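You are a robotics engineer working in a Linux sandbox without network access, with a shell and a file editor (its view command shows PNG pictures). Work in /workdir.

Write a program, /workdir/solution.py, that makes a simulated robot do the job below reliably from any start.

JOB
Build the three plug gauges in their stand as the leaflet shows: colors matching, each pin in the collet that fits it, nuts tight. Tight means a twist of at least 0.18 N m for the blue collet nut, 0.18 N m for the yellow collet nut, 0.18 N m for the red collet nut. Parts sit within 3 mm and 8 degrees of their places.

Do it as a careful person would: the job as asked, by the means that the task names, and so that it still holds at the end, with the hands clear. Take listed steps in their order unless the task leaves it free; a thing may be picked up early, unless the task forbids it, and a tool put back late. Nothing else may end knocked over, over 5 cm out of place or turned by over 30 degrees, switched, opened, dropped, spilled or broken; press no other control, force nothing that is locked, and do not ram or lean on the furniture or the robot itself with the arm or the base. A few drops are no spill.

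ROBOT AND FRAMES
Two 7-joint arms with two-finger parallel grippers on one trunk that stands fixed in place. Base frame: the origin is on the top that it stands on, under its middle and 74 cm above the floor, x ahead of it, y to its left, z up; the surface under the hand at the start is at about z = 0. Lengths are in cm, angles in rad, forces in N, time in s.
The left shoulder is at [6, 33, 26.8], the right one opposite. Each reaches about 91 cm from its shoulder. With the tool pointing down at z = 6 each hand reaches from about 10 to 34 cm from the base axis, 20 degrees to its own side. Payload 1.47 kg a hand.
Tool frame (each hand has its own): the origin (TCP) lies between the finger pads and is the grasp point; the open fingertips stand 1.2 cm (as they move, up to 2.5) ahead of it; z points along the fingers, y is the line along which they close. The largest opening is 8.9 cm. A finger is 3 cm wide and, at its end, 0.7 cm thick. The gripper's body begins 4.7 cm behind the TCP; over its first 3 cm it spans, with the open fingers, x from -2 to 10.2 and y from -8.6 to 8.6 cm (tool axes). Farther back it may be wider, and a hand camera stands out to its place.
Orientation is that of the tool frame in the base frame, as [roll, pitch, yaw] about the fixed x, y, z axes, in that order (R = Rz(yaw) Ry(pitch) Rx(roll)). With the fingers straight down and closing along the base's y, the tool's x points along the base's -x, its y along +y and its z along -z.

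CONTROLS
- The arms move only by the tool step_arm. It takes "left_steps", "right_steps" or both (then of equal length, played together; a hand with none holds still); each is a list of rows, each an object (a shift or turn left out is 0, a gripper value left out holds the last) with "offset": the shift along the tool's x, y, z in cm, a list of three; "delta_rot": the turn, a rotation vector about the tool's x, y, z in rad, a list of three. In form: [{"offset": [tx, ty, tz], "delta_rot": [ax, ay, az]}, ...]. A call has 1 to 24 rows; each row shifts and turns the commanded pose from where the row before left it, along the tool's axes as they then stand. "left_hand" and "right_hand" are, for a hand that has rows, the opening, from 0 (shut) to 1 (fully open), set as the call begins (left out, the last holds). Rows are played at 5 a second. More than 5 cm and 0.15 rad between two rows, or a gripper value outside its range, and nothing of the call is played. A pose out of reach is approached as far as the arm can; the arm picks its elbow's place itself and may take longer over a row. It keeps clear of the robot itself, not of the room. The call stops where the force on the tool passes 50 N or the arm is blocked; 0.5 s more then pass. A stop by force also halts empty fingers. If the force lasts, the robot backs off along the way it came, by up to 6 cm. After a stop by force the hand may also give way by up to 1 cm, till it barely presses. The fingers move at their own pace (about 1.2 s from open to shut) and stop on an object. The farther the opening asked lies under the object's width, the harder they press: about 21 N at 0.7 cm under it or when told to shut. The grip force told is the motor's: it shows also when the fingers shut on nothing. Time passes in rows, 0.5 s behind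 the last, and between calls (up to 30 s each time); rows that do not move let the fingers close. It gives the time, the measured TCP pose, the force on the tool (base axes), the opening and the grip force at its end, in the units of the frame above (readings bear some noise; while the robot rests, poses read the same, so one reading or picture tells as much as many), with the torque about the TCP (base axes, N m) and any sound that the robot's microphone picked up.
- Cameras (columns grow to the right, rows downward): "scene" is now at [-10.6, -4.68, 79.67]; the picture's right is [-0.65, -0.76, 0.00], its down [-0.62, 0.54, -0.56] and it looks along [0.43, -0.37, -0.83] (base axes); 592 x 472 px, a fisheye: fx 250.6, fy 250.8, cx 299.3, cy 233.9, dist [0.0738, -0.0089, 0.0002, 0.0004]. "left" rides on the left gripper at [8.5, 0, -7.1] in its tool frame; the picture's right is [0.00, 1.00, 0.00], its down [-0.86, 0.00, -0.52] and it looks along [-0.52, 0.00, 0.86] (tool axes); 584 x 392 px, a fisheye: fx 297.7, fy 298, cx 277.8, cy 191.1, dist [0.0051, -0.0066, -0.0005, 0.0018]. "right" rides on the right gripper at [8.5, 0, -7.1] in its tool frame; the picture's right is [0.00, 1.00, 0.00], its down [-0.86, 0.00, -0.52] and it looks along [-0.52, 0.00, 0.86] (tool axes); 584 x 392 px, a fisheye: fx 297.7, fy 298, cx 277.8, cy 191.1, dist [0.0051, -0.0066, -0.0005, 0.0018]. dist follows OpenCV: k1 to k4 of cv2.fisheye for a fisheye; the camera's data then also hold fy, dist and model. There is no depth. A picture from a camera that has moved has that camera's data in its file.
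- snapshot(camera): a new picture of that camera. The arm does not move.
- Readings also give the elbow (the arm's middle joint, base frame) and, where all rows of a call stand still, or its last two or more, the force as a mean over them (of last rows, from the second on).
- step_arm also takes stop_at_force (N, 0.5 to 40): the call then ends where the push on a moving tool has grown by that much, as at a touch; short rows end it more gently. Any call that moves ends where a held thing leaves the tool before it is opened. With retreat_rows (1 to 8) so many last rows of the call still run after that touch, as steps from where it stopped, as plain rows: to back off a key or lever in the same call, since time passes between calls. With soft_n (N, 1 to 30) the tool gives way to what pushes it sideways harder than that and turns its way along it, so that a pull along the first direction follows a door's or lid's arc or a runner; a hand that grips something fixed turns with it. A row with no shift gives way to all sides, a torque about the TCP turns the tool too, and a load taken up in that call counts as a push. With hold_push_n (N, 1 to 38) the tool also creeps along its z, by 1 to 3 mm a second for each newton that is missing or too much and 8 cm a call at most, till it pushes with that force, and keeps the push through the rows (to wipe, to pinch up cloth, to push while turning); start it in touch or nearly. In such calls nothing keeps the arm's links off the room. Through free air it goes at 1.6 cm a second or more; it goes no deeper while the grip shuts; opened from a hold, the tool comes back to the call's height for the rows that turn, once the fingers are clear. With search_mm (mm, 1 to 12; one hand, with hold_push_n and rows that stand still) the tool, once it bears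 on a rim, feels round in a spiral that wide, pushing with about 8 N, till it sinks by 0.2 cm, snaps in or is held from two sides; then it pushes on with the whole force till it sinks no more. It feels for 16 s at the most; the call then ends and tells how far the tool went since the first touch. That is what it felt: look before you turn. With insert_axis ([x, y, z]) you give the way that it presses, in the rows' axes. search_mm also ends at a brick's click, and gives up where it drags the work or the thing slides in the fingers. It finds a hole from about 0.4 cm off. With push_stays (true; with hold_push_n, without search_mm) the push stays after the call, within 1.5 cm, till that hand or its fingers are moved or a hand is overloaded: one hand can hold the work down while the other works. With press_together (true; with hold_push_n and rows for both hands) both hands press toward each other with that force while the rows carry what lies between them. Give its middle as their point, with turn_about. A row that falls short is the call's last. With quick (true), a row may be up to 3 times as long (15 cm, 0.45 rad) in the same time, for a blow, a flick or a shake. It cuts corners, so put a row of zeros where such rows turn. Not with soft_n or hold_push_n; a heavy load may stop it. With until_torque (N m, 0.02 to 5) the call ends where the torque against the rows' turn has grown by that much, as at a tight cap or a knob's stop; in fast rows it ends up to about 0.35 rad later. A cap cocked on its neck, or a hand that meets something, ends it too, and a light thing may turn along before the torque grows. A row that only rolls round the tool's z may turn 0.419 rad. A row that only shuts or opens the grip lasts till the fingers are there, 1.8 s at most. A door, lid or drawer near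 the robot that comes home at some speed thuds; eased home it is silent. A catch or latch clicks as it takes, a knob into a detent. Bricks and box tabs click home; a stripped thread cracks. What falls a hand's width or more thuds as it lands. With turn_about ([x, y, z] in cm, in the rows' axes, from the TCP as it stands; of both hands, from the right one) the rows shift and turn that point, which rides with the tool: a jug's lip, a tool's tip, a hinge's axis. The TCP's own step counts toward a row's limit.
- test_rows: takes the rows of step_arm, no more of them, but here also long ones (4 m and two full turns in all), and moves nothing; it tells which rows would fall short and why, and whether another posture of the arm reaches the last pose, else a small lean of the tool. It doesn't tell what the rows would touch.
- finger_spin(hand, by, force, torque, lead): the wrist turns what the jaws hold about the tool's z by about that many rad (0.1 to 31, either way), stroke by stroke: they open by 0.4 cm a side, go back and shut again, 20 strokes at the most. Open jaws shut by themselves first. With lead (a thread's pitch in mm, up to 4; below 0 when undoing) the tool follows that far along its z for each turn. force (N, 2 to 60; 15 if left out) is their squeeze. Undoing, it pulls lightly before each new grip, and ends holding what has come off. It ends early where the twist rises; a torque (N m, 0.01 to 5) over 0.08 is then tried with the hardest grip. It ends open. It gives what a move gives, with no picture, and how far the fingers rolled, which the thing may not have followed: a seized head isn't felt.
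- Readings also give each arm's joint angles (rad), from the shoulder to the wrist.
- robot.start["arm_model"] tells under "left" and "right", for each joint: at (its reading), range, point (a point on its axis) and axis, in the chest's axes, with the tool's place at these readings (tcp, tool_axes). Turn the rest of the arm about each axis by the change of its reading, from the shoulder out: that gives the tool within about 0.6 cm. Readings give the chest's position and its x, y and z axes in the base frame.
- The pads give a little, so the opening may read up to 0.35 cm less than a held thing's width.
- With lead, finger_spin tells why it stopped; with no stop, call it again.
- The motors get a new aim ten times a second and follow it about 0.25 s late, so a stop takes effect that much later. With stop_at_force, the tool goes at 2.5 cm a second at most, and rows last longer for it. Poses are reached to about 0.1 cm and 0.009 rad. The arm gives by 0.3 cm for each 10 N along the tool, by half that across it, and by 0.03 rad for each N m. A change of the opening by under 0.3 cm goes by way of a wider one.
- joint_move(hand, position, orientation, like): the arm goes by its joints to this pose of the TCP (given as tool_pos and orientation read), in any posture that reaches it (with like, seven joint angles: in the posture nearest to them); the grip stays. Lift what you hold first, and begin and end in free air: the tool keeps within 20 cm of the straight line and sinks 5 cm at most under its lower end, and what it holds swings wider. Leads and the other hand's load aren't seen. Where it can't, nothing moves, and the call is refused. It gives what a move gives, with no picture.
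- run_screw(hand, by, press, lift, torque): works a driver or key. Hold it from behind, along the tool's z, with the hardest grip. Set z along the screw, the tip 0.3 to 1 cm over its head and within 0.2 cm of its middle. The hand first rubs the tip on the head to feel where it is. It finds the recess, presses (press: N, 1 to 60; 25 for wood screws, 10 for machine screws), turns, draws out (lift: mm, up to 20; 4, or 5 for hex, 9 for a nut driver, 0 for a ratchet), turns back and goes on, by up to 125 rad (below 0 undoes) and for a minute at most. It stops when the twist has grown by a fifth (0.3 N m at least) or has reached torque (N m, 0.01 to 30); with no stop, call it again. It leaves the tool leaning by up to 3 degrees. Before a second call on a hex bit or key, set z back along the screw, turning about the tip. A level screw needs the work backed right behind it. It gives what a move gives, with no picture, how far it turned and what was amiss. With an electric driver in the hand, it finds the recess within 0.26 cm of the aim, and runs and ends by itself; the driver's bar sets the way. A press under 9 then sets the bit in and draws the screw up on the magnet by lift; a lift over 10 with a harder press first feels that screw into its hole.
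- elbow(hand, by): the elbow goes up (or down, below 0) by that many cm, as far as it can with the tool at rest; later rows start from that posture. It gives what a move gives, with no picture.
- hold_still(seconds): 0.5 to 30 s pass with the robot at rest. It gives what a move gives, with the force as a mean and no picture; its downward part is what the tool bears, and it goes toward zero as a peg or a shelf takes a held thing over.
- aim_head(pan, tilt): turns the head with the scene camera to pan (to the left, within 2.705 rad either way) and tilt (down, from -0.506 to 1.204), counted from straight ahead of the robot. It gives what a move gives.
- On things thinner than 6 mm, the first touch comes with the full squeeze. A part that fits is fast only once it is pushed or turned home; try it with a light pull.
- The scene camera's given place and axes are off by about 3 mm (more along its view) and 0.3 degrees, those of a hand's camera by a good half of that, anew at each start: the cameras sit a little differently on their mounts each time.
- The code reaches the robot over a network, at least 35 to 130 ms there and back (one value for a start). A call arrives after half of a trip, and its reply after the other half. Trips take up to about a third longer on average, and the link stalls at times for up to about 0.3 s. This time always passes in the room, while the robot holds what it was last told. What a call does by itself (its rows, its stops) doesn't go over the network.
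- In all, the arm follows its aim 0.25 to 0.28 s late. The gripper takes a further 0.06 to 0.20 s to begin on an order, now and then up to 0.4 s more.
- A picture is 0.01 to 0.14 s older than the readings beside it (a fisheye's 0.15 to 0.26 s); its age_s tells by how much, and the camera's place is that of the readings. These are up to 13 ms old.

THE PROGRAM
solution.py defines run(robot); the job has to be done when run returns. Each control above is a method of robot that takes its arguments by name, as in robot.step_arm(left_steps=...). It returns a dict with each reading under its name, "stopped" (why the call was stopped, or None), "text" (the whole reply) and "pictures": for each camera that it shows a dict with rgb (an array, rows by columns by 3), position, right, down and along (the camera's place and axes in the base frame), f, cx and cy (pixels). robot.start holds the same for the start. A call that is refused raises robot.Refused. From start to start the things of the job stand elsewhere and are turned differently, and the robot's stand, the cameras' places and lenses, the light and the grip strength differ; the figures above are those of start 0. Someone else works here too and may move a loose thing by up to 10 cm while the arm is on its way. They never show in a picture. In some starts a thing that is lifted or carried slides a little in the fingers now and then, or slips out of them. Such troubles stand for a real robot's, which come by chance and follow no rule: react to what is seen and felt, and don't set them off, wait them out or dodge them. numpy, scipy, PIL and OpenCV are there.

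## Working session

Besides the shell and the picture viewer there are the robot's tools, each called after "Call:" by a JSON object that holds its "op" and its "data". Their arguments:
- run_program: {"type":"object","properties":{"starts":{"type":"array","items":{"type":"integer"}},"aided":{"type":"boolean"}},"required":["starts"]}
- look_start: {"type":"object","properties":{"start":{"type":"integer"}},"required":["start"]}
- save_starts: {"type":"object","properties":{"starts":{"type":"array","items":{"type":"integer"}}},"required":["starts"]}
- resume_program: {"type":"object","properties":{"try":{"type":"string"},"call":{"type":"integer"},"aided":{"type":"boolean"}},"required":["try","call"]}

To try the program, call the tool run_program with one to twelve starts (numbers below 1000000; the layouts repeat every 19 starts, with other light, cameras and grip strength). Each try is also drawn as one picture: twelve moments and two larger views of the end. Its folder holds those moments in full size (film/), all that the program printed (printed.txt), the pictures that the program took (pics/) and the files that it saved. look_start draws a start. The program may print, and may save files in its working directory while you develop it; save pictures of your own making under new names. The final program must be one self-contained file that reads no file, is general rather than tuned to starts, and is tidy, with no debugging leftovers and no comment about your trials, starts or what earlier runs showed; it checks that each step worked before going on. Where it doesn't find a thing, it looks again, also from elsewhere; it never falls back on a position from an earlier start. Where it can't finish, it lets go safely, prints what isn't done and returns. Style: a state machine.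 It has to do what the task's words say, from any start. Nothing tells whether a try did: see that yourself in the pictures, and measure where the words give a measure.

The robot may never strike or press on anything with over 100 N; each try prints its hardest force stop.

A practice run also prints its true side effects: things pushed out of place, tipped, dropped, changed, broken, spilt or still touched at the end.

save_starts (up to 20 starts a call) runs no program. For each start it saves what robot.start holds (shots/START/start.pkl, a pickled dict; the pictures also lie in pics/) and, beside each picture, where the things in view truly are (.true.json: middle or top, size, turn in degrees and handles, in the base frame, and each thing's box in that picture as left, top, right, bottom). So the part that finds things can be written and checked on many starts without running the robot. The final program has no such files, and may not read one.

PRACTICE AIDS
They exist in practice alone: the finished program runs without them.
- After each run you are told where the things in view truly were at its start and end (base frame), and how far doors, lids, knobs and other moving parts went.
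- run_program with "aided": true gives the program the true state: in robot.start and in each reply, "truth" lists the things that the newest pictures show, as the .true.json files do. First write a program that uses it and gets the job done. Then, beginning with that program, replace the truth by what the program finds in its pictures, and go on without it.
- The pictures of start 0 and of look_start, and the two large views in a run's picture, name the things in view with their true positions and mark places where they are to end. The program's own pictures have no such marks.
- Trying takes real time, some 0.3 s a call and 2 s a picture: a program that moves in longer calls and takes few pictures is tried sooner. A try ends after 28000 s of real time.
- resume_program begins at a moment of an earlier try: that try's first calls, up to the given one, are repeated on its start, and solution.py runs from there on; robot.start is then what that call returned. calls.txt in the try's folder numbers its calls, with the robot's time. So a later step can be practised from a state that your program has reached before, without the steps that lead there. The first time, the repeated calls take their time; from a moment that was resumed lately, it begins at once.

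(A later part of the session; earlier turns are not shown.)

```bash
cd /workdir && cat src/40_bench*
```

```text
# ----------------------------------------------------------------------------
# What is known of the table and the things on it
# ----------------------------------------------------------------------------

class Bench:
    """The places of all things, kept up to date from pictures."""

    def __init__(self, bases):
        self.parts = [part for step in zip(*map(gauge_parts, BORES)) for part in step]
        self.robot = [(Pose(), HEAD_POST)] + [(upright(*base), ARM_BASE) for base in bases]
        self.stand = self.block = self.leaflet = self.top = None
        self.sockets = {}  # colour: y on the stand
        self.holes = {}    # colour of a pin that is in the block: x of its hole
        self.votes = collections.Counter()  # colour and x: how much speaks for that pin being in that hole
        self.clutter = np.zeros((0, 3))
        self.surfaces = {}

    def socket(self, colour, z=0.0):
        return self.stand @ Pose([0, self.sockets[colour], z])

    def gauge(self, colour):
        """The parts of one gauge, in the order in which they go in."""
        return [part for part in self.parts if part.colour == colour]

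    def in_block(self, part):
        return part.name == "pin" and (self.block is None or part.colour in self.holes)

    def loose(self):
        """The parts that stand or lie about."""
        return [part for part in self.parts if part.pose and not (part.seated or part.held or self.in_block(part))]

    def crowded(self, part):
        """Whether another loose part has come to take up its place."""
        return any(solid.distance(other.pose.local(part.pose.apply(part.points))).min() < -0.3
                   for other in self.loose() if other is not part for solid in other.shape.solids)

    def furniture(self):
        """All that isn't a part, as poses with solids."""
        things = [(self.stand, STAND.body), (self.block, [BLOCK]), (self.leaflet, [LEAFLET])]
        return self.robot + [(pose, solids) for pose, solids in things if pose is not None]

    def under(self, points, things, margin):
        """Which places on the table lie under or beside these things."""
        return np.any([solid.distance(pose.local(points * [1, 1, 0] + [0, 0, 0.1])) < margin
                       for pose, solids in things for solid in solids[-1:] + solids[:1]], axis=0)

    def footing(self, points, perched=False):
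        """The points straight under these: on the table, the block, the stand's plate or, if perched, its sockets."""
        points = points * [1, 1, 0]
        for pose, solid, z in ((self.stand, PLATE, LEVELS[3 if perched else 1]), (self.block, BLOCK, LEVELS[2])):
            if pose is not None:
                points[..., 2] += z * self.under(points, [(pose, [solid])], 0.0)
        return points

    def inland(self):
        """The cells of the table top that are well away from its edges."""
        return ndimage.binary_erosion(self.top, iterations=10)

    def obstacles(self, without=()):
        """Points on everything that a hand could hit."""
        clouds = [self.clutter]
        for pose, solids in self.furniture():
            for solid in solids:
                if solid not in self.surfaces:
                    self.surfaces[solid] = solid.surface(0.6 if solid.corners[:, 2].max() < 12 else 1.2)
                clouds.append(pose.apply(self.surfaces[solid]))
        clouds += [part.pose.apply(part.points) for part in self.parts
                   if part.pose is not None and not part.held and part not in without]
        return np.vstack(clouds)

    def built(self, parts):
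        """Points on these parts as they will stand in the gauges."""
        clouds = [self.socket(part.colour, part.seat).apply(part.points) for part in parts]
        return np.vstack([np.zeros((0, 3)), *clouds])

    def free_spots(self, part, count):
        """Open places on the table, near a part and near its socket, each with its cost."""
        places = CELLS[::5, ::5][ndimage.binary_erosion(self.top, iterations=25)[::5, ::5]]
        things = np.vstack([self.obstacles(without=[part]), self.built(self.parts)])
        room = gaps(places, things)
        way = sum(np.linalg.norm(places - point, axis=1) for point in (part.pose.p, self.socket(part.colour).p))
        costs = np.maximum(11 - room, 0) + np.maximum(22 - places[:, 0], 0) / 3 + way / 15
        spots = []
        for index in np.argsort(costs)[:np.sum(room > 5)]:
            if len(spots) < count and all(np.linalg.norm(places[index] - spot) > 8 for _, spot in spots):
                spots.append((costs[index], places[index]))
        return spots

    # ---- from the pictures of a survey

    def map_table(self, sights):
        """Finds the table top and all that stands on it; returns the parts that the pictures show."""
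        ground = chart(sights, 0.0)
        patches, count = ndimage.label(ndimage.binary_opening(ground < 0.3, np.ones((7, 7))))
        if not count:
            return []
        bare = patches == 1 + np.argmax(np.bincount(patches.ravel())[1:])
        hull = cv2.convexHull(cv2.findNonZero(bare.astype(np.uint8)))
        self.top = cv2.fillConvexPoly(np.zeros(bare.shape, np.uint8), hull, 1) > 0
        facing = np.radians(np.arange(-44, 45, 2))
        if self.stand is None and not self.find_stand(sights, facing):
            return []
        score, pose = find_rectangles(np.where(self.top, ground, np.float32(0.5)), LEAFLET, facing)[0]
        self.leaflet = pose if score > 0.33 else self.leaflet
        shown = [self.gauge(colour)[2] for colour in self.holes] if self.find_block(sights) else []
        shown += self.find_parts(sights)
        self.find_clutter(sights, ground)
        return shown

    def find_stand(self, sights, yaws):
        """Finds the stand, and which socket has which colour; tells whether it did."""
        score, pose = find_rectangles(chart(sights, 1.2) * self.top, PLATE, yaws)[0]
        if score < 0.6:
            return False
        pose, _ = fit_on_table([sight.view for sight in sights], STAND, pose)
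        patch = SWATCH.corners.mean(axis=0) + lattice(-0.3, 0.3, -0.6, 0.6, 0.3)
        shown = {(colour, y): max(sight.at(sight.tints[colour], pose.apply(patch + [0, y, 0])).mean()
                                  for sight in sights) for colour in BORES for y in SOCKETS}
        order = max(itertools.permutations(SOCKETS), key=lambda order: sum(shown[pair] for pair in zip(BORES, order)))
        if sorted(shown[pair] for pair in zip(BORES, order))[1] > 0.3:
            self.stand, self.sockets = pose, dict(zip(BORES, order))
        return self.stand is not None

    def find_clutter(self, sights, ground):
        """The wall behind the table and whatever else stands on it: points through which no picture shows the top."""
        known = self.under(CELLS, self.furniture(), 3.0) | (CELLS[..., 0] < 8)
        known |= ~ndimage.binary_erosion(self.top, iterations=5)
        for part in self.parts:
            if part.pose is not None:
                for end in part.pose.apply([[0, 0, 0], part.middle, 2 * part.middle]):
                    known |= np.linalg.norm(CELLS - end * [1, 1, 0], axis=-1) < 3.5
        feet = ndimage.binary_opening((ground > 0.55) & ~known, np.ones((5, 5)))
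        near = ndimage.binary_dilation(feet, iterations=14) & self.top & ~known
        wall = lattice(-88, 88, 0, 60, 2.0).reshape(-1, 3)[:, [2, 0, 1]]
        self.clutter = wall + [CELLS[self.top, 0].max() - 2.5, 0, 0]
        for z in (1.0, 3.5, 6.0, 9.0):
            filled = ndimage.binary_dilation(ndimage.binary_opening((chart(sights, z) > 0.5) & near), iterations=3)
            self.clutter = np.vstack([self.clutter, CELLS[::3, ::3][filled[::3, ::3]] + [0, 0, z + 1]])

    # ---- from any pictures

    def find_block(self, sights):
        """Finds the pin block again, and which pin is in which hole; tells whether it is in sight."""
        views, found = [sight.view for sight in sights], []
        holes = dict(zip(BORES, HOLES)) if self.block is None else self.holes
        orders = [dict(zip(holes, order)) for order in itertools.permutations(holes.values())]
        guesses = [] if self.block is None else [(0.7, self.block)]
        if not guesses or self.fit_block(views, self.block, holes)[0] < 0.6:
            cells = np.where(self.top, chart(sights, 2.6), np.float32(0))
            guesses += find_rectangles(cells, BLOCK, np.radians(np.arange(-180, 0, 4)), 3)
        for score, guess in guesses:
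            outline, pose = self.fit_block(views, guess, {})
            if self.block is not None and np.cos(pose.yaw - self.block.yaw) < 0:
                pose = pose @ upright(0, 0, 0, np.pi)
            if score > 0.5 and outline > 0.45:
                fits = best_first((*self.fit_block(views, pose, order, (2, 1, 1)), order) for order in orders)
                found.append((score + outline + fits[0][0], fits))
        if not found:
            return False
        fits = best_first(found)[0][1]
        for pair in itertools.product(holes, holes.values()):
            self.votes[pair] += max(support for support, _, order in fits if pair in order.items()) / len(views)
        _, self.block, self.holes = max(fits, key=lambda fit: sum(self.votes[pair] for pair in fit[2].items()))
        for colour, x in self.holes.items():
            self.gauge(colour)[2].pose = self.block @ Pose([x, 0, HOLE_FLOOR])
        return True

    def feel_hole(self, part, width):
        """Takes note of what the fingers found in place of a pin in the block: another pin, or nothing."""
        for colour in self.holes:
            self.votes[colour, self.holes[part.colour]] += 10 * (abs(BORES[colour] - width) < 0.1)
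        if width < 0.4:
            del self.holes[part.colour]
            part.pose = None

    @staticmethod
    def fit_block(views, pose, holes, reaches=(9, 6, 4, 2, 2)):
        """The best fit of the block in any one of the views: its support and the pose."""
        fits = [fit_on_table([view], block_shape(holes), pose, reaches=reaches) for view in views
                if view.inside(view.project(pose.apply([0, 0, 2.6])))]
        return max(((fit.support * min(fit.seen / 0.8, 1), pose) for pose, fit in fits),
                   key=lambda fit: fit[0], default=(0.0, pose))

    def screened(self, view, shown):
        """The view with the furniture and all parts but those shown marked as hiding things."""
        view = copy.copy(view)
        view.blockers = view.blockers + [(part.pose, part.shape.solids) for part in self.parts
                                         if part.pose is not None and part not in shown]
        if shown:
            view.blockers += self.furniture()
        return view

    def in_gauge(self, part, views):
        """The height of a part's foot if the pictures show it standing in or on its gauge, else None."""
        seat, views = self.socket(part.colour, part.seat), [self.screened(view, [part]) for view in views]
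        fit = best_fit(lambda x: [(view, view.pose, part.shape, seat.shifted(*x)) for view in views], [0.05, 0.05, 2.0],
                       [[0, 0, z] for z in np.arange(-0.45, part.mouth - part.seat + 0.3, 0.45)], (3, 2, 2))
        there = fit.support > 0.55 and fit.seen > 0.2 and np.abs(fit.x[:2]).max() < 0.3
        return part.seat + fit.x[2] if there else None

    def refine(self, sight, part):
        """Sets a part's place on its level from the outline in one picture; returns the fit's support."""
        view = self.screened(sight.view if part.camouflaged else sight.view_of(part), [part])
        turning = bool(part.sides) or not standing(part.pose)
        yaws = (0.0, -0.35, 0.35) if part.sides and standing(part.pose) else (0.0,)
        fits = [fit_part([view], part, part.pose @ upright(0, 0, 0, yaw), [1, 1, 0, 0, 0, turning], reach)
                for yaw in yaws for reach in (2, 5)]
        part.pose, support = max(fits, key=lambda fit: fit[1])
        return support

    def identify(self, sights, part):
        """Settles from close pictures how a part rests about where it was seen; tells whether it is there."""
        places = part.pose.apply(part.middle) + around(1.5)
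        spot = np.unique(np.vstack([self.footing(places), self.footing(places, True)]), axis=0)
        sights = self.unexplained(sights, [other for other in self.parts if other is not part and other.pose])
        views = [self.screened(sight.view_of(part), [part]) for sight in sights]

        def rated(poses, bias=0.0):
            fits = [fit_part(views, part, pose, 1) for pose in poses]
            return [(support + rate(sights, part, pose, around(0.1))[0] + bias, pose) for pose, support in fits]

        guesses = self.guesses(sights, part, spot, part.rests())
        found = rated(pose for rank, (score, pose) in enumerate(guesses) if rank < 6 or score > guesses[0][0] - 0.05)
        for _, pose in best_first(found)[:2]:
            found += rated(part.propped(pose), -0.15 / len(views))
        score, pose = best_first(found + [(0, None)])[0]
        if score > 1.15:
            part.pose, part.doubtful = part.levelled(pose), False
        return score > 1.15

    def reliefs(self, sights, part):
        """The reliefs of the sights, without the things whose edges could pass for those of a pin."""
        things = self.robot + [(self.stand, STAND.solids)] + [(self.socket(colour), [LABEL]) for colour in BORES]
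        things += [(other.pose, other.shape.solids) for other in self.parts if other.pose and other is not part]
        return [Relief(sight, things + [(self.leaflet, [LEAFLET])] * bool(self.leaflet)) for sight in sights]

    def find_pin(self, sights, part, place):
        """Looks near a place for a pin that stands upright or lies on the stand or the block; tells if there is one."""
        reliefs, things = self.reliefs(sights, part), spatial.cKDTree(self.obstacles(without=[part]))
        spots = self.footing(place + lattice(-10, 10, -10, 10, 0.15).reshape(-1, 3))
        spots = spots[(gaps(spots, CELLS[self.inland()]) < CELL) & (gaps(spots, self.clutter) > 2.5)]
        found = []
        for axes in [np.eye(3)] + [part.lying(yaw) for yaw in np.arange(0, np.pi, 0.09)]:
            pose = part.resting(axes, np.zeros(3))
            shifts, axis = spots[(spots[:, 2] > 0) | standing(pose)], pose.apply(np.outer(range(1, 7), [0, 0, 1]))
            scores = flanked(reliefs, part, pose, shifts) if len(shifts) else []
            found += [(scores[k], pose.shifted(*shifts[k])) for k in np.argsort(scores)[::-1][:40]
                      if things.query(axis + shifts[k])[0].min() > BORES[part.colour] / 2 - 0.1][:1]
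        for score, pose in best_first(found)[:3]:
            views = [self.screened(sight.view, [part]) for sight in sights]
            pose, support = fit_part(views, part, pose, [1, 1, 0, 0, 0, 1], 3)
            if score + support - 0.3 * part.ruled_out(pose) > 1.2:
                part.pose, part.doubtful = pose, False
                return True
        return False

    def unexplained(self, sights, parts):
        """The sights with the furniture and these parts struck from them."""
        sights = [sight.afresh() for sight in sights]
        for sight in sights:
            for pose, solids in self.furniture() + sight.view.blockers:
                sight.strike(sight.tints if solids == [LEAFLET] else ["steel"], solids, pose)
            for colour in BORES:
                sight.strike([colour], [SWATCH], self.socket(colour))
            for part in parts:
                sight.strike({part.tint, "steel"}, part.shape.solids, part.pose)
        return sights

    def find_parts(self, sights):
        """Confirms the loose parts, and finds anew those that have left their places; returns all that are shown."""
        shown = [part for part in self.parts if part.seated or part.held]
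        boxed = [part for part in self.parts if self.in_block(part)]
        sights = self.unexplained(sights, shown + [part for part in boxed if part.pose is not None])

        def accept(part, pose):
            part.pose = pose
            shown.append(part)
            for sight in sights:
                sight.strike({part.tint, "steel"}, part.shape.solids, pose)

        lost = []
        for part in sorted(self.parts, key=lambda part: -len(part.points)):
            if part not in shown + boxed:
                score, seen, pose = (0, 1, None) if part.pose is None else rate(sights, part, part.pose, around(1.0))
                if part.camouflaged and flanked(self.reliefs(sights, part), part, part.pose, around(0.4)).max() > 0.5:
                    accept(part, part.pose)
                elif score > 0.6:
                    accept(part, pose)
                elif seen > 0.7 or self.crowded(part):
                    lost.append(part)
        for fallen, tint in itertools.product((False, True), (*BORES, "steel")):
            while wanted := [part for part in lost if part.tint == tint and (fallen or not part.doubtful)]:
                rests = {part: part.rests() if fallen else [np.eye(3)] for part in wanted}
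                found = [(score - 0.3 * part.ruled_out(pose), pose, part)
                         for spot, part in itertools.product(self.spots(sights, tint), wanted)
                         for score, pose in self.guesses(sights, part, spot, rests[part])[:1]]
                score, pose, part = best_first(found + [(0, None, None)])[0]
                if score < (0.55 if fallen else 0.72):
                    break
                part.doubtful |= fallen
                accept(part, pose)
                lost.remove(part)
        for part in lost:
            part.doubtful = True
        return shown

    def spots(self, sights, tint):
        """The patches of the table, the stand and the block over which the pictures agree on a tint."""
        spots = []
        for perched in (False, True):
            floors = self.footing(CELLS, perched)
            points = floors + [0, 0, 0.5 if tint == "steel" else 1.1]
            tinted = sum(sight.at(sight.tints[tint], points) for sight in sights)
            bare = sum(1 - sight.at(sight.strange, points, 1.0) for sight in sights)
            within = floors[..., 2] == LEVELS[3] if perched else self.inland()
            patches, count = ndimage.label(ndimage.binary_dilation((tinted > bare + 0.5) & within))
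            spots += [floors[patches == k] for k in range(1, count + 1) if 14 <= np.sum(patches == k) <= 500]
        return spots

    @staticmethod
    def guesses(sights, part, spot, rests):
        """How well a part fits a spot in each of these rests, the best first: score and pose."""
        middle, found = spot[len(spot) // 2], []
        for axes in rests:
            score, _, pose = rate(sights, part, part.resting(axes, middle), spot - middle)
            if score > 0.35:
                score, _, pose = rate(sights, part, pose, around(0.6))
                found.append((score, pose))
        return best_first(found)
```

```bash
cd /workdir && cat src/50_plan*
```

```text
# ----------------------------------------------------------------------------
# Planning: how to hold a part, with which arm, and along which way
# ----------------------------------------------------------------------------

Way = collections.namedtuple("Way", "cost arm pose tool opening targets")
PAD = lattice(-2.2, 2.2, -2.4, 1.0, 0.1).reshape(-1, 3)[:, [0, 2, 1]]  # on and beside a pad, from the middle of its tip


def lean_cost(lean):
    return abs(lean) * (2 + 4 * abs(lean)) + 12 * max(-0.5 - lean, 0)


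STYLES = sorted((lean_cost(lean) + abs(aside) + aside ** 2 + 2 * (SLACK - slack), lean, aside, slack)
                for lean in (0.0, -0.25, 0.25, -0.5, 0.5, 0.75, 1.0) for aside in (0, -1, 1, -2.2, 2.2)
                for slack in (SLACK, 0.8))


def lowest(pose, boxes):
    """The height of the lowest corner of boxes that ride on a pose."""
    return pose.p[2] + np.minimum(boxes[:, 0::2] * pose.R[2], boxes[:, 1::2] * pose.R[2]).sum(axis=1).min()


def clearance(points, poses, boxes, floor=0.0):
    """The least gap from boxes that ride on the poses to the points, up to ROOMY; 0 if they meet the floor."""
    low, high = boxes[:, 0::2], boxes[:, 1::2]
    least = ROOMY
    for pose in poses:
        bottom = lowest(pose, boxes)
        if bottom < floor + 0.03 or least == 0:
            return 0.0
        local = pose.local(points[points[:, 2] > max(bottom - least, floor + 0.05)])
        local = local[np.all((local > low.min(axis=0) - least) & (local < high.max(axis=0) + least), axis=1), None]
        outside = np.maximum(np.maximum(low - local, local - high), 0)
        least = np.sqrt(np.sum(outside * outside, axis=2).min(initial=least ** 2))
    return least


def densely(path):
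    """The poses of a path with others close together between them."""
    for start, goal in zip(path, path[1:]):
        step = np.r_[goal.p - start.p, rotvec(goal.R @ start.R.T)]
        for share in spaced(np.linalg.norm(step[:3]) + 10 * np.linalg.norm(step[3:]), 2.0):
            yield start.nudged(step * share)


def descent(goal, height):
    """Poses on the way straight down to goal, close enough together to test it."""
    return [goal.shifted(z=height * (1 - share)) for share in spaced(height, 3.0)[1:]]


def effort(arm, part, tool, opening, obstacles, floor=0.0):
    """What it costs an arm to come down to a pose from above; inf if it can't."""
    cost = arm.strain(tool) + arm.strain(tool.shifted(z=10)) / 2 + 0.3 * abs(np.sin(tool.yaw))
    if np.isinf(cost):
        return cost
    gap = min(clearance(obstacles, densely([tool, tool.shifted(z=14)]), hand_boxes(opening), floor),
              arm.forearm_gap(tool, obstacles))
    tried = sum(np.linalg.norm((tool.p - other.p)[:2]) < 3 and tool.angle_to(other) < 0.6 for other in part.tried)
    return cost + 2 / gap - 2 / ROOMY + 6 * tried if gap > 0.25 else np.inf


def grips(part, pose, lean, aside):
    """The tool poses with this lean whose pads bear well on a part and clear its floor, each with its cost."""
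    if standing(pose):
        yaws = pose.yaw + np.linspace(0, 2 * np.pi, part.sides or 24, endpoint=False)
    else:
        yaws = heading(pose) + np.arange(4) * np.pi / 2
    for yaw in yaws:
        axes = tool_down(0, 0, 0, yaw, lean).R
        axis = pose.R[:, 2] @ axes
        on_pad = PAD[:, None] + (np.linspace(*part.zone, 25)[:, None] - part.pinch) * axis
        contact = np.ptp(part.zone) * np.mean((np.abs(on_pad[..., 0]) < 1.42) & (on_pad[..., 2] < -0.05), axis=1)
        tips = pose.apply([0, 0, part.pinch]) + axes[:, 1] * axis[1] * (part.middle[2] - part.pinch) - PAD @ axes.T
        costs = 6 * np.maximum(0.8 - contact, 0) + np.linalg.norm(PAD - [aside, 0, -1], axis=1) + 3 * abs(axis[1])
        costs[(contact < 0.3) | (tips[:, 2] - 1.5 * abs(axes[2, 0]) < part.floor(pose) + 0.1)] = np.inf
        tool = Pose(tips[costs.argmin()], axes)
        if np.isfinite(costs.min()):
            yield costs.min(), tool @ Pose([0, 0, -fingertips(part.width(pose.inverse() @ tool))])


def deepest(bench, part, hold):
    """How low a held part's foot goes before the fingers meet its gauge; None if it doesn't get in."""
    seat, boxes = bench.socket(part.colour), hand_boxes(part.width(hold))[:FINGER_BOXES]
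    below = [other for other in bench.gauge(part.colour) if other.seated]
    points = np.vstack([bench.built(below), seat.apply(column(4.0, 1.2, 3.8).surface(0.4))])
    for z in np.arange(part.seat, part.mouth - 0.5, 0.1):
        if clearance(points, densely([seat.at_height(z) @ hold, seat.at_height(part.mouth) @ hold]), boxes) > 0.1:
            return z
    return None


def seatings(bench, arm, part, hold):
    """The poses in which a part held so can go into its gauge, the best first, each with its cost."""
    depth = None if abs(hold.lean) > 1.7 else deepest(bench, part, hold)
    if depth is None:
        return []
    obstacles = bench.obstacles(without=[other for other in bench.gauge(part.colour) if other.seated] + [part])
    everything, body, found = bench.obstacles(without=[part]), hand_boxes(part.width(hold))[FINGER_BOXES:], []
    for yaw in np.linspace(0, 2 * np.pi, part.sides or 24, endpoint=False):
        target = bench.socket(part.colour, depth) @ upright(0, 0, 0, yaw)
        cost = effort(arm, part, target @ hold, part.width(hold) + SLACK, obstacles)
        if np.isfinite(cost) and clearance(everything, [target.at_height(part.seat) @ hold], body) > 0.25:
            found.append((cost + lean_cost(hold.lean), target))
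    return cheapest_first(found)


def resting_leans(part, hold):
    """How a part held so can be put down or tipped on its side: the cost, the tool's lean, and how far it falls."""
    lying, pin = np.pi / 2 - part.slope, part.name == "pin"
    detour = 2 if pin else 6 + 4 * part.setbacks
    tipping = 0.1 if part.name == "nut" else 0.55  # a nut that is tipped over does not stay on its side
    rests = (0, 8 * pin, 0), (lying, detour, tipping), (-lying, detour, tipping), (np.pi, 30 + 2 * detour, 0)
    by_its_ends = abs(hold.R[2, 1]) > 0.7
    for tilt, cost, play in [(-hold.lean, detour, 0)] if by_its_ends else rests:
        level = wrap(hold.lean + tilt)
        lean = np.clip(level, -0.6, 1.15)
        tool = part.resting(tool_down(0, 0, 0, 0, lean).R @ hold.R.T, np.zeros(3)) @ hold
        fall = max(0.15 - lowest(tool, hand_boxes(part.width(hold))), 0)
        if abs(level - lean) <= play and fall < 1.0:
            yield cost + lean_cost(lean) + 15 * abs(level - lean) + 15 * fall, lean, fall


def set_downs(bench, arm, part, hold, rests):
    """The poses in which a part held so can be put on an open place of the table, the best first, with their costs."""
    obstacles, opening, found = bench.obstacles(without=[part]), min(part.width(hold) + SLACK, MAX_OPENING), []
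    for (far, spot), (rest, lean, fall) in itertools.product(bench.free_spots(part, 10), rests):
        for yaw in np.linspace(0, 2 * np.pi, 12, endpoint=False):
            target = part.resting(tool_down(0, 0, 0, yaw, lean).R @ hold.R.T, spot + [0, 0, fall])
            cost = effort(arm, part, target @ hold, opening, obstacles)
            if np.isfinite(cost):
                found.append((cost + far + rest, target))
    return cheapest_first(found)


def ways(bench, arms, part, pose, obstacles, due=True, styles=STYLES):
    """The ways to take a part, about the best first. One with no targets only serves to put it down elsewhere."""
    waiting, seats, room = [], {}, {}

    def putting_down(arm, hold):
        rest, lean, fall = min(resting_leans(part, hold), default=(99, 0, 0))
        key = (arm, round(lean, 1))
        if lean > 0.6 and key not in room:
            room[key] = (set_downs(bench, arm, part, hold, [(0, lean, fall)]) or [[99]])[0][0]
        return rest + room.get(key, 0)

    for least, lean, aside, slack in styles:
        waiting = cheapest_first(waiting)
        while waiting and waiting[0].cost < least + 1:
            yield waiting.pop(0)
        for aspect, arm in itertools.product(part.aspects(pose), arms):
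            for cost, tool in grips(part, aspect, lean, aside):
                hold = aspect.inverse() @ tool
                opening = min(part.width(hold) + slack, MAX_OPENING)
                cost += least + effort(arm, part, tool, opening, obstacles, part.floor(pose))
                cost += np.linalg.norm(tool.p - arm.pose.p) / 80 + tool.angle_to(arm.pose) / 20
                if np.isinf(cost):
                    continue
                key = (arm, *np.round([hold.lean, hold.p[2], part.width(hold)], 1))
                if key not in seats:
                    seats[key] = seatings(bench, arm, part, hold)[:4] if due else []
                if seats[key]:
                    waiting.append(Way(cost + seats[key][0][0], arm, aspect, tool, opening, [t for _, t in seats[key]]))
                waiting.append(Way(cost + putting_down(arm, hold) + 20 * due, arm, aspect, tool, opening, []))
    yield from cheapest_first(waiting)


def course(arm, start, goal, nearest=22, straight=True, step=8.0):
    """Poses from start to goal, with a leaning hand brought upright for the way if so asked."""
    first, last = (tool_down(*pose.p, pose.yaw) if straight and abs(pose.lean) > 0.55 else pose
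                   for pose in (start, goal))
    middle = arm.sweep(first, last, nearest, step)
    return [start] + [first] * (first is not start) + middle + [goal] * (last is not goal)


def raised(path, boxes, obstacles, margin, floor):
    """A path with its poses lifted as far as it takes to keep a margin from all things; None if that doesn't help."""
    lifts = []
    for leg in zip(path, path[1:]):
        poses = list(densely(leg))
        lifts.append(next((z for z in np.arange(0, 26, 1.0)
                           if min(lowest(pose, boxes) for pose in poses) + z > floor
                           and clearance(obstacles, [pose.shifted(z=z) for pose in poses], boxes) >= margin), None))
        if lifts[-1] is None:
            return None
    lifts = np.maximum(lifts[:1] + lifts, lifts + lifts[-1:])
    lifts = np.minimum(np.maximum.accumulate(lifts), np.maximum.accumulate(lifts[::-1])[::-1])
    return [pose.shifted(z=lift) for pose, lift in zip(path, lifts)]


def route(arm, goal, boxes, obstacles, laden, then=()):
    """A free way to goal that the arm can follow, and on through the poses `then`; None if there is none."""
    start = arm.pose
    end = goal.at_height(min(goal.p[2], start.p[2])) if laden else goal
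    leaning = max(abs(start.lean), abs(goal.lean)) > 0.55
    for height, nearest in ((0, 22), (0, 30), (20, 22), (30, 26)):
        first, last = (pose.at_height(max(pose.p[2], height)) for pose in (start, end))
        for straight in (True, False)[:1 + leaning]:
            path = course(arm, first, last, nearest, straight, 4.0 if laden else 8.0)
            path = raised(path, boxes, obstacles, 1.4, LIFT - 0.4) or raised(path, boxes, obstacles, 0.4, LIFT - 0.4)
            if path and arm.reaches(path + [goal, *then]):
                return path + [goal]
    return None
```

```bash
cd /workdir && sed -n 1,270p src/60_job.py
```

```text
# ----------------------------------------------------------------------------
# The job, as a state machine: each state returns the next one
# ----------------------------------------------------------------------------

class Job:
    def __init__(self, robot):
        self.link = Link(robot)
        self.arms = [Arm(self.link, name) for name in ("left", "right")]
        self.bench = Bench([arm.base for arm in self.arms])
        self.calibrated = False
        self.hemmed = []    # parts that are to be moved before the gauges rise beside them
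        self.tight = set()
        self.setbacks = 0
        self.arm = None     # the arm at work
        self.part = None    # the part that it works on
        self.hold = None    # the tool's pose in that part's frame
        self.target = None  # the part's frame where it is to go

    def run(self):
        state = self.survey
        while state:
            try:
                state = state()
            except (Trouble, ValueError, LookupError, ArithmeticError, cv2.error) as trouble:
                print(f"{state.__name__}{f' ({self.part})' if self.part else ''}: {trouble}")
                self.setbacks += 1
                state = self.recover if self.setbacks < 4 * PATIENCE else self.finish
        self.report()

    # ---- moving and looking

    @property
    def laden(self):
        return self.part is not None and self.part.held

    def route(self, arm, goal, opening=None, then=()):
        """A free way for a hand with what it holds."""
        boxes = hand_boxes(max(arm.opening, opening or 0))
        if self.laden and arm is self.arm:
            points = self.hold.local(self.part.corners)
            boxes = np.vstack([boxes, np.column_stack([points.min(axis=0), points.max(axis=0)]).ravel()])
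        return route(arm, goal, boxes, self.bench.obstacles(), self.laden and arm is self.arm, then)

    def travel(self, arm, goal, opening=None, then=()):
        """Goes to goal if there is a free way, and tells whether there was."""
        path = self.route(arm, goal, opening, then)
        if path:
            arm.move(path, stride=2.5 if self.laden else 3.2, opening=opening)
        return bool(path)

    def park(self, arm):
        rest = arm.stance(27, 0.4, 36, 1.1, 0.45)
        if np.linalg.norm(arm.pose.p - rest.p) > 3 and (self.bench.stand is None or not self.travel(arm, rest)):
            high = arm.pose.at_height(max(arm.pose.p[2], 34))
            arm.move(course(arm, high, rest))
        arm.straighten()

    def use(self, arm):
        """Makes room for an arm to work."""
        for other in self.arms:
            if other is not arm:
                self.park(other)
        self.arm = arm

    def look_around(self, place):
        """Pictures of a place from up to three sides."""
        obstacles, stops = self.bench.obstacles(), {}
        for arm in self.arms:
            tools = [(far, tool_down(*place[:2], max(place[2] + 10, 17) + far, yaw) @ Pose([5 + 1.4 * far, 0, 0]))
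                     for far in (0, 5) for yaw in np.linspace(0, 2 * np.pi, 12, endpoint=False)]
            stops[arm] = cheapest_first((effort(arm, self.part, tool, 6.0, obstacles) + far, tool)
                                        for far, tool in tools)
        views = []
        for arm in sorted(self.arms, key=lambda arm: sum(min(cost, 10) for cost, _ in stops[arm])):
            for cost, tool in stops[arm]:
                if len(views) < 3 and cost < 10 and all(tool.angle_to(view.tool) > 1.5 for view in views):
                    self.use(arm)
                    if self.travel(arm, tool, 6.0):
                        views.append(arm.look())
            if len(views) > 1:
                break
        return [Sight(view) for view in views]

    def stand_over(self, z, opening, stroke=0.0):
        """Brings a hand that can turn back by stroke over the part's gauge; returns its pose at this height."""
        bench, part = self.bench, self.part
        obstacles, spot = bench.obstacles(without=bench.gauge(part.colour)), bench.socket(part.colour).p
        options = []
        for arm, yaw in itertools.product(self.arms, np.linspace(0, 2 * np.pi, 24, endpoint=False)):
            tools = [tool_down(*spot[:2], z, yaw - stroke * share) for share in spaced(stroke, 0.45)]
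            cost = max(effort(arm, part, tool, opening, obstacles) for tool in tools)
            if cost < 15:
                options.append((cost + (tools[0].angle_to(arm.pose) / 3 if arm is self.arm else 1.5), arm, tools))
        for _, arm, tools in cheapest_first(options)[:12]:
            self.use(arm)
            if self.travel(arm, tools[0].shifted(z=5), opening, tools):
                return tools[0]
        raise Trouble("no arm can get over it")

    def toil(self, part, gone=(), built=()):
        """How hard it would be to lift a part, with some parts gone from their places and some built in."""
        obstacles = np.vstack([self.bench.obstacles(without=[part, *gone]), self.bench.built(built)])
        return next(ways(self.bench, self.arms, part, part.pose, obstacles, due=False), [np.inf])[0]

    # ---- states: finding things

    def survey(self):
        """Looks over the whole table, from more places as long as something is missing."""
        bench = self.bench
        self.part = None
        for arm in sorted(self.arms, key=lambda arm: -arm.side * arm.pose.p[1]):
            self.park(arm)
        self.link("aim_head", pan=0, tilt=1.2)
        self.link("hold_still", seconds=0.5)
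        views = [View(self.link("snapshot", camera="scene")["pictures"]["scene"])] + [arm.look() for arm in self.arms]
        for stance in ((31, -0.8, 36, 0.8, 0.4), (42, -0.45, 36, 1.6, 0.4), (26, -1.25, 36, 1.0, 0.45),
                       (27, 1.2, 36, 1.2, 0.45)):
            for arm in self.arms:
                path = arm.sweep(arm.pose, arm.stance(*stance))
                if arm.reaches(path):
                    arm.move(path, opening=MAX_OPENING)
                    views.append(arm.look())
                    self.park(arm)
            shown = bench.map_table([Sight(view) for view in views])
            if all(part in shown and part.setbacks < 2 or part.seated for part in bench.parts):
                break
        if bench.stand is None:
            print("The stand is not to be seen.")
            return self.finish
        return self.choose if self.calibrated else self.calibrate

    def calibrate(self):
        """Finds how each hand's camera sits on its mount, from pictures of the stand from all sides."""
        bench = self.bench
        for arm in sorted(self.arms, key=lambda arm: -arm.polar(bench.stand.p)[0]):
            self.use(arm)
            bearing, views = arm.polar(bench.stand.p)[1], []
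            for swivel, z in ((0.9, 20), (2.3, 14), (3.9, 20), (5.3, 14)):
                if self.travel(arm, tool_down(*bench.stand.p[:2], z, bearing + arm.side * swivel)):
                    views.append(bench.screened(arm.look(), []))
            if len(views) < 2:
                continue

            def arrange(x):
                stand = bench.stand.nudged([x[0], x[1], 0, 0, 0, x[2]])
                return [(view, view.tool @ arm.mount.nudged(x[3:]), STAND, stand) for view in views]

            fit = Fit(arrange, [1, 1, 0.05] + [0.2] * 3 + [0.004] * 3, (8, 6, 5, 4, 3, 2, 2))
            if fit.support < 0.6:
                bench.stand = None
                raise Trouble("the stand does not fit its pictures")
            bench.stand, arm.mount = arrange(fit.x)[0][3], arm.mount.nudged(fit.x[3:])
        self.calibrated = True
        for part in bench.loose():
            step = bench.parts.index(part)
            if self.toil(part, bench.parts[:step], bench.parts[:step]) > max(14, self.toil(part) + 3):
                self.hemmed.append(part)
        return self.choose

    def choose(self):
        """Takes up the next step of the leaflet that is still to do."""
        bench = self.bench
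        self.hemmed = [part for part in self.hemmed if part.setbacks < 3]
        for part in self.hemmed + bench.parts:
            gauge = bench.gauge(part.colour)
            ready = part in self.hemmed or all(earlier.seated for earlier in gauge[:gauge.index(part)])
            if ready and part.setbacks < PATIENCE:
                self.part = part
                if not part.seated:
                    return self.examine if part.pose is None or part.doubtful else self.approach
                if part.name == "nut" and part not in self.tight:
                    return self.tighten
        self.part = None
        return self.finish

    def examine(self):
        """Looks from close by at a part that may have fallen; if it is missing, wherever it could be."""
        bench, part = self.bench, self.part
        if bench.in_block(part):
            raise Trouble("the pin block is not to be seen")
        socket = bench.socket(part.colour, part.seat)
        leads = part.leads + [socket.p] + list(lattice(14, 46, -54, 54, 27).reshape(-1, 3))
        for _ in range(len(leads) + 3):
            if part.pose is None and not leads:
                break
            place = leads.pop(0) if part.pose is None else part.pose.apply(part.middle)
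            sights = self.look_around(place)
            if sights and part not in self.hemmed and np.linalg.norm((place - socket.p)[:2]) < 4:
                z = bench.in_gauge(part, [sight.view for sight in sights])
                if z is not None:
                    part.pose, part.doubtful = socket.at_height(z), False
                    part.seated = part.name == "nut" and z < part.seat + 0.3
                    return self.choose if part.name == "nut" else self.press if z < part.mouth - 0.5 else self.approach
            if sights:
                bench.find_parts(sights)
            if part.pose is not None and np.linalg.norm((part.pose.apply(part.middle) - place)[:2]) < 6:
                if sights and bench.identify(sights, part):
                    return self.approach
                part.vain.append(part.pose.apply(part.middle))
                part.pose = None
            if part.name == "pin" and len(sights) > 1 and bench.find_pin(sights, part, place):
                return self.approach
        part.setbacks += PATIENCE // 3
        raise Trouble("it is nowhere to be seen")

    # ---- states: taking a part

    def plan(self):
        """Picks the arm and the grip for the part, and goes to hover over it; tells whether there is a way."""
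        bench, part, failed = self.bench, self.part, []
        for way in ways(bench, self.arms, part, part.pose, bench.obstacles(without=[part]), part not in self.hemmed):
            if len(failed) > 60 or any(way.arm is other.arm and way.tool.angle_to(other.tool) < 0.2
                                       and bool(way.targets) >= bool(other.targets) for other in failed):
                continue
            self.use(way.arm)
            hold, hover = way.pose.inverse() @ way.tool, way.tool.shifted(z=12)
            path = self.route(way.arm, hover, way.opening, descent(way.tool, 12))
            onward = [course(way.arm, hover, target.at_height(part.mouth + 2) @ hold, step=20) + [target @ hold]
                      for target in way.targets]
            if path and (not onward or any(way.arm.reaches(path + [way.tool] + poses) for poses in onward)):
                part.pose, self.hold = way.pose, hold
                way.arm.move(path, opening=way.opening)
                return True
            failed.append(way if path else way._replace(targets=[]))
        return False

    def make_room(self):
        """For a part that no arm can take: has a loose part beside it moved first, if that helps."""
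        part = self.part
        away = {other: np.linalg.norm(other.pose.p - part.pose.p) for other in self.bench.loose()}
        near = [other for other, gap in away.items() if other is not part and gap < 15 and other.setbacks < 2]
        if part in self.hemmed:
            self.hemmed.remove(part)
        elif near and self.toil(part, near) < self.toil(part):
            self.hemmed.append(min(near, key=lambda other: (self.toil(part, [other]), away[other])))
        else:
            raise Trouble("no arm can take it")
        part.setbacks += 1
        return self.choose

    def locate(self, again):
        """Looks at the part from the working hand; it, or anything else, may have been moved."""
        bench, part = self.bench, self.part
        sight, before = Sight(self.arm.look()), part.pose
        shown = bench.find_parts([sight])
        if bench.in_block(part):
            if not bench.find_block([sight]):
                raise Trouble("the pin block is not where it was")
        elif again and part in shown and part.apart(before, part.pose) < 0.7:
            if bench.refine(sight, part) < 0.55:
                part.pose = before
        elif bench.refine(sight, part) < (0.45 if part in shown else 0.7):
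            raise Trouble("it is not where it was")

    def over_top(self, gap):
        """The tool's pose for the grip, lifted till the fingertips are this far over the part."""
        pick = self.part.pose @ self.hold
        top = self.part.pose.apply(self.part.corners)[:, 2].max()
        return pick.shifted(z=top + gap - lowest(pick, hand_boxes(self.arm.opening)))

    def approach(self):
        """Comes down over the part with a look from high and one from low, and starts anew if it has moved."""
        part = self.part
        for _ in range(6):
            if not self.plan():
                return self.make_room
            planned = part.pose
            for last in (False, True):
```

```bash
cd /workdir && sed -n 271,540p src/60_job.py
```

```text
                self.locate(last)
                if part.doubtful:
                    part.setbacks += 1
                    return self.choose
                pick, things = part.pose @ self.hold, self.bench.obstacles(without=[part])
                free = clearance(things, densely([pick, self.arm.pose]), hand_boxes(self.arm.opening), -1.0) > 0.05
                if not free or part.apart(planned, part.pose) > 0.8 or planned.angle_to(part.pose) > 0.15:
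                    break
                if last:
                    return self.grasp
                self.arm.move([self.over_top(2.0)], stride=2.5)
        raise Trouble("it does not stay in one place")

    def grasp(self):
        arm, bench, part = self.arm, self.bench, self.part
        pick = part.pose @ self.hold
        arm.settle(self.over_top(0.7), 0.12)
        if arm.play(arm.rows([pick], 0.5), stop_at_force=6):
            if arm.pose.p[2] > pick.p[2] + 0.3:
                raise Trouble("the fingers meet something on the way down")
            pick = pick.at_height(arm.pose.p[2] + 0.05)
        arm.settle(pick)
        arm.grip(0.0)
        offset = arm.pose.local(part.pose.p) - self.hold.inverse().p
        self.hold = self.hold @ Pose(-offset * [1, 0, 1])
        if not self.fits_fingers(0.11 if bench.in_block(part) else 0.33):
            if bench.in_block(part):
                bench.feel_hole(part, arm.opening)
            raise Trouble(f"the fingers shut on {arm.opening:.2f} cm")
        part.held, part.leads = True, [part.pose.p]
        arm.move([pick.shifted(z=LIFT)], stride=0.5)
        if bench.in_block(part):
            del bench.holes[part.colour]
        return self.carry

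    def fits_fingers(self, tolerance=0.33):
        """Whether the opening is the part's width; a handle may have rolled from its corners to its flats."""
        holds = [self.hold] + [upright(0, 0, 0, np.pi / 6) @ self.hold] * bool(self.part.sides)
        self.hold = min(holds, key=lambda hold: abs(self.arm.opening - self.part.width(hold)))
        return abs(self.arm.opening - self.part.width(self.hold)) < tolerance

    def measure_hold(self):
        """Sees how the part sits between the fingers; returns the picture."""
        part, picture = self.part, self.arm.look()
        if not self.fits_fingers():
            raise Trouble("it has slipped in the fingers")
        view, pads = self.bench.screened(picture, [part]), Pose([0, 0, fingertips(self.arm.opening) - 0.5])
        inside = pads.inverse() @ self.hold.inverse()

        def fitted(lean, slide):
            """Its pose if it slid about so far while the tool had this lean: how likely, how well shown, the pose."""
            def held(x):
                return pads.nudged([*turn(y=-lean) @ x[:3], 0, x[3], 0]) @ inside

            spread, reaches = ([0.1, 0.05, 1.0, 0.08], (4, 3, 2, 2)) if slide else ([0.1, 0.05, 0.1, 0.02], (3, 2, 2))
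            fit = Fit(lambda x: [(view, view.pose, part.shape, view.tool @ held(x))], spread, reaches, [0, 0, slide, 0])
            shift = (self.hold @ held(fit.x)).apply(part.middle) - part.middle
            doubt = 0.03 * (bool(slide) + abs(shift[2])) + 0.4 * min(np.hypot(*shift[:2]), 0.5)
            return fit.support - doubt, fit.support, held(fit.x)

        leans = [view.tool.lean] + [0.0] * int(abs(view.tool.lean) > 0.2)
        fits = [fitted(0.0, 0.0)] + [fitted(lean, slide) for slide in np.arange(0.2, 2.1, 0.3) for lean in leans]
        _, support, held = best_first(fits)[0]
        if support < 0.3:
            raise Trouble("it does not sit in the fingers as it should")
        self.hold, part.pose = held.inverse(), view.tool @ held
        return picture

    # ---- states: placing it

    def tool_at(self, z):
        """The tool's pose that puts the held part's foot at this height over its target."""
        return self.target.at_height(z) @ self.hold

    def foot(self):
        return (self.arm.pose @ self.hold.inverse()).p[2]

    def carry(self):
        part = self.part
        self.measure_hold()
        for _, target in [] if part in self.hemmed else seatings(self.bench, self.arm, part, self.hold)[:6]:
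            self.target = target
            if self.travel(self.arm, self.tool_at(part.mouth + 1.5), then=[target @ self.hold]):
                return self.insert
        return self.set_down

    def aim(self, view):
        """Sets the target on what the part goes into, as the hand sees that."""
        bench = self.bench
        shapes = [(bench.screened(view, [part]), part.shape, part.pose)
                  for part in bench.gauge(self.part.colour) if part.seated]
        shapes.append((bench.screened(view, []), STAND, bench.stand))
        fit = Fit(lambda x: [(view, view.pose, shape, pose.shifted(*x)) for view, shape, pose in shapes],
                  [0.1, 0.1], (4, 3, 2))
        if fit.support < 0.4:
            raise Trouble("its place does not look as it should")
        self.target = Pose(bench.socket(self.part.colour).shifted(*fit.x).p, self.target.R)

    def insert(self):
        """Lowers the part into its gauge as far as the fingers let it, feeling for the way in if it bears on a rim."""
        arm, part = self.arm, self.part
        arm.settle(self.tool_at(part.mouth + 1.5), 0.15)
        self.aim(self.measure_hold())
        depth = deepest(self.bench, part, self.hold)
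        if depth is None:
            return self.set_down
        arm.settle(self.tool_at(part.mouth + 0.4), 0.05)
        down, home = (-arm.pose.R[2]).tolist(), depth == part.seat
        for attempt in range(3):
            if attempt:
                arm.play([STILL] * 3, hold_push_n=6, search_mm=1 + 2 * attempt, insert_axis=down)
            if self.foot() > depth + 0.15:
                arm.shift([0, 0, depth - 0.4 * home - self.foot()], stride=0.25, stop_at_force=4)
            if self.foot() < depth + 0.25:
                break
        if home:
            arm.play([STILL] * 4, hold_push_n=7, insert_axis=down)
        if not self.fits_fingers():
            raise Trouble("it has slipped in the fingers")
        if self.foot() > depth + 0.3:
            raise Trouble(f"it stays {self.foot() - depth:.1f} cm too high")
        self.let_go(self.target.at_height(depth))
        return self.confirm if home else self.press

    def let_go(self, pose):
        """Opens the fingers from a part that has this pose, and rises clear of it."""
        arm, part = self.arm, self.part
        arm.grip(min(arm.opening + SLACK, MAX_OPENING))
        part.held, part.pose, self.hold = False, pose, pose.inverse() @ arm.pose
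        arm.move([self.over_top(0.5)], stride=1.0)
        arm.move([arm.pose.shifted(z=3)], stride=2.0)

    def confirm(self):
        part = self.part
        z = self.bench.in_gauge(part, [self.arm.look()])
        if z is None or z > part.seat + 0.4 and part.name == "nut":
            raise Trouble("it is not seen in its place")
        if z > part.seat + 0.4:
            return self.press
        part.seated, part.tried = True, []
        return self.choose

    def press(self):
        """Pushes a part that stands in its gauge home with the shut fingertips, and feels that it is there."""
        part = self.part
        tool = self.stand_over(part.seat + part.height + fingertips(0.0), 0.0)
        arm, above = self.arm, part.mouth - part.seat
        arm.grip(0.0)
        arm.settle(tool.shifted(z=above), 0.12)
        if arm.shift([0, 0, -above - 0.5], stride=0.25, stop_at_force=4):
            arm.play([STILL] * 4, hold_push_n=7)
        above = arm.pose.p[2] - tool.p[2]
        arm.move([arm.pose.shifted(z=4)], stride=1.0)
        if abs(above) > 0.3:
            raise Trouble(f"its top is {above:+.1f} cm from where it should be")
        part.seated, part.pose = True, self.bench.socket(part.colour, part.seat)
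        return self.choose

    def set_down(self):
        """Puts the held part on an open place from which it can be taken straight to its gauge."""
        bench, part = self.bench, self.part
        obstacles, plain = bench.obstacles(without=[part]), [style for style in STYLES if style[2:] == (0, SLACK)]
        targets = []
        for _, target in set_downs(bench, self.arm, part, self.hold, resting_leans(part, self.hold)):
            if len(targets) < 12 and all(part.apart(target, other) > part.height / 2 for other in targets):
                targets.append(target)

        def promising(target):
            pose = part.resting(target.R, target.apply(part.middle) * [1, 1, 0])
            way = next(ways(bench, self.arms, part, pose, obstacles, styles=plain), None)
            return way is not None and bool(way.targets)

        for target in itertools.chain(filter(promising, targets), targets):
            if self.travel(self.arm, (target @ self.hold).shifted(z=LIFT), then=[target @ self.hold]):
                break
        else:
            raise Trouble("there is no place to put it down")
        for z in target.p[2] + np.array([-0.1, 0.15]):
            if self.foot() > z + 0.1:
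                self.arm.shift([0, 0, z - self.foot()], stride=0.3, stop_at_force=3)
        self.let_go(target)
        if part in self.hemmed:
            self.hemmed.remove(part)
        part.doubtful, part.leads = True, [target.p]
        part.setbacks += 1
        return self.choose

    def tighten(self):
        bench, part = self.bench, self.part
        width = np.ptp(part.corners[:, 1])
        tool = self.stand_over(part.pose.p[2] + part.pinch - 1 + fingertips(width), width + SLACK, stroke=2.1)
        arm = self.arm
        arm.settle(tool.shifted(z=2.5), 0.12)
        arm.move([tool], stride=0.5, stop_at_force=6)
        arm.settle(tool)
        if part.tried:
            self.link("finger_spin", hand=arm.name, by=-1.5, force=30, lead=-10 * PITCH)
        turned, stopped = 0.0, None
        while turned < 32 and not stopped:
            reply = self.link("finger_spin", hand=arm.name, by=4 * np.pi, force=15, torque=TWIST, lead=10 * PITCH)
            turned, stopped = turned + max(reply["fingers rolled"], 1.0), reply["stopped"]
        arm.move([arm.pose.shifted(z=2.5)], stride=1.0, opening=width + SLACK)
        arm.move([arm.pose.shifted(z=4)], stride=2.0)
        z = bench.in_gauge(part, [arm.look()])
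        if z is None:
            part.seated = False
            raise Trouble("it is not seen in its place")
        part.pose = part.pose.at_height(z)
        if "torque asked" not in (stopped or "") or z > NUT_HOME + 0.25:
            raise Trouble("it has not come tight")
        self.tight.add(part)
        return self.choose

    # ---- states: setbacks and the end

    def recover(self):
        """Tries again with a part that is still held; else gets clear and looks everything over."""
        arm, part = self.arm, self.part
        if part:
            part.setbacks += 1
            part.doubtful = not part.seated and not self.bench.in_block(part)
        if self.laden and arm.opening < 0.4:
            part.held = False
            part.leads.insert(0, arm.pose.p * [1, 1, 0])
            if not self.bench.in_block(part):
                part.pose, part.doubtful = None, True
        elif part and arm:
            part.tried.append(arm.pose)
        if self.laden and part.setbacks < PATIENCE:
            self.bench.holes.pop(part.colour if part.name == "pin" else None, None)
            arm.shift([0, 0, LIFT], stride=1.0)
            return self.carry if part.setbacks % 3 else self.set_down
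        self.withdraw()
        return self.survey

    def withdraw(self):
        """Lowers whatever is held till it rests, opens the fingers and lifts the hand."""
        arm = self.arm
        if self.laden:
            arm.shift([0, 0, -self.part.floor(arm.pose @ self.hold.inverse())], stride=0.5, stop_at_force=4)
            self.part.held, self.part.pose = False, None
        if arm:
            if 0.4 < arm.opening and arm.reading("finger_force") > 3:
                arm.grip(min(arm.opening + SLACK, MAX_OPENING))
            arm.shift([0, 0, np.clip(22 - arm.pose.p[2], 0.1, 12)], stride=1.5)

    def finish(self):
        with contextlib.suppress(Trouble):
            self.withdraw()
        for arm in self.arms:
            with contextlib.suppress(Trouble):
                self.park(arm)

    def report(self):
        undone = [f"the {part} is not in its place" for part in self.bench.parts if not part.seated]
        undone += [f"the {part} is not tight" for part in self.bench.parts
                   if part.name == "nut" and part.seated and part not in self.tight]
        print("Not done: " + "; ".join(undone) if undone else "All three gauges are built and their nuts are tight.")


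def run(robot):
    Job(robot).run()
```

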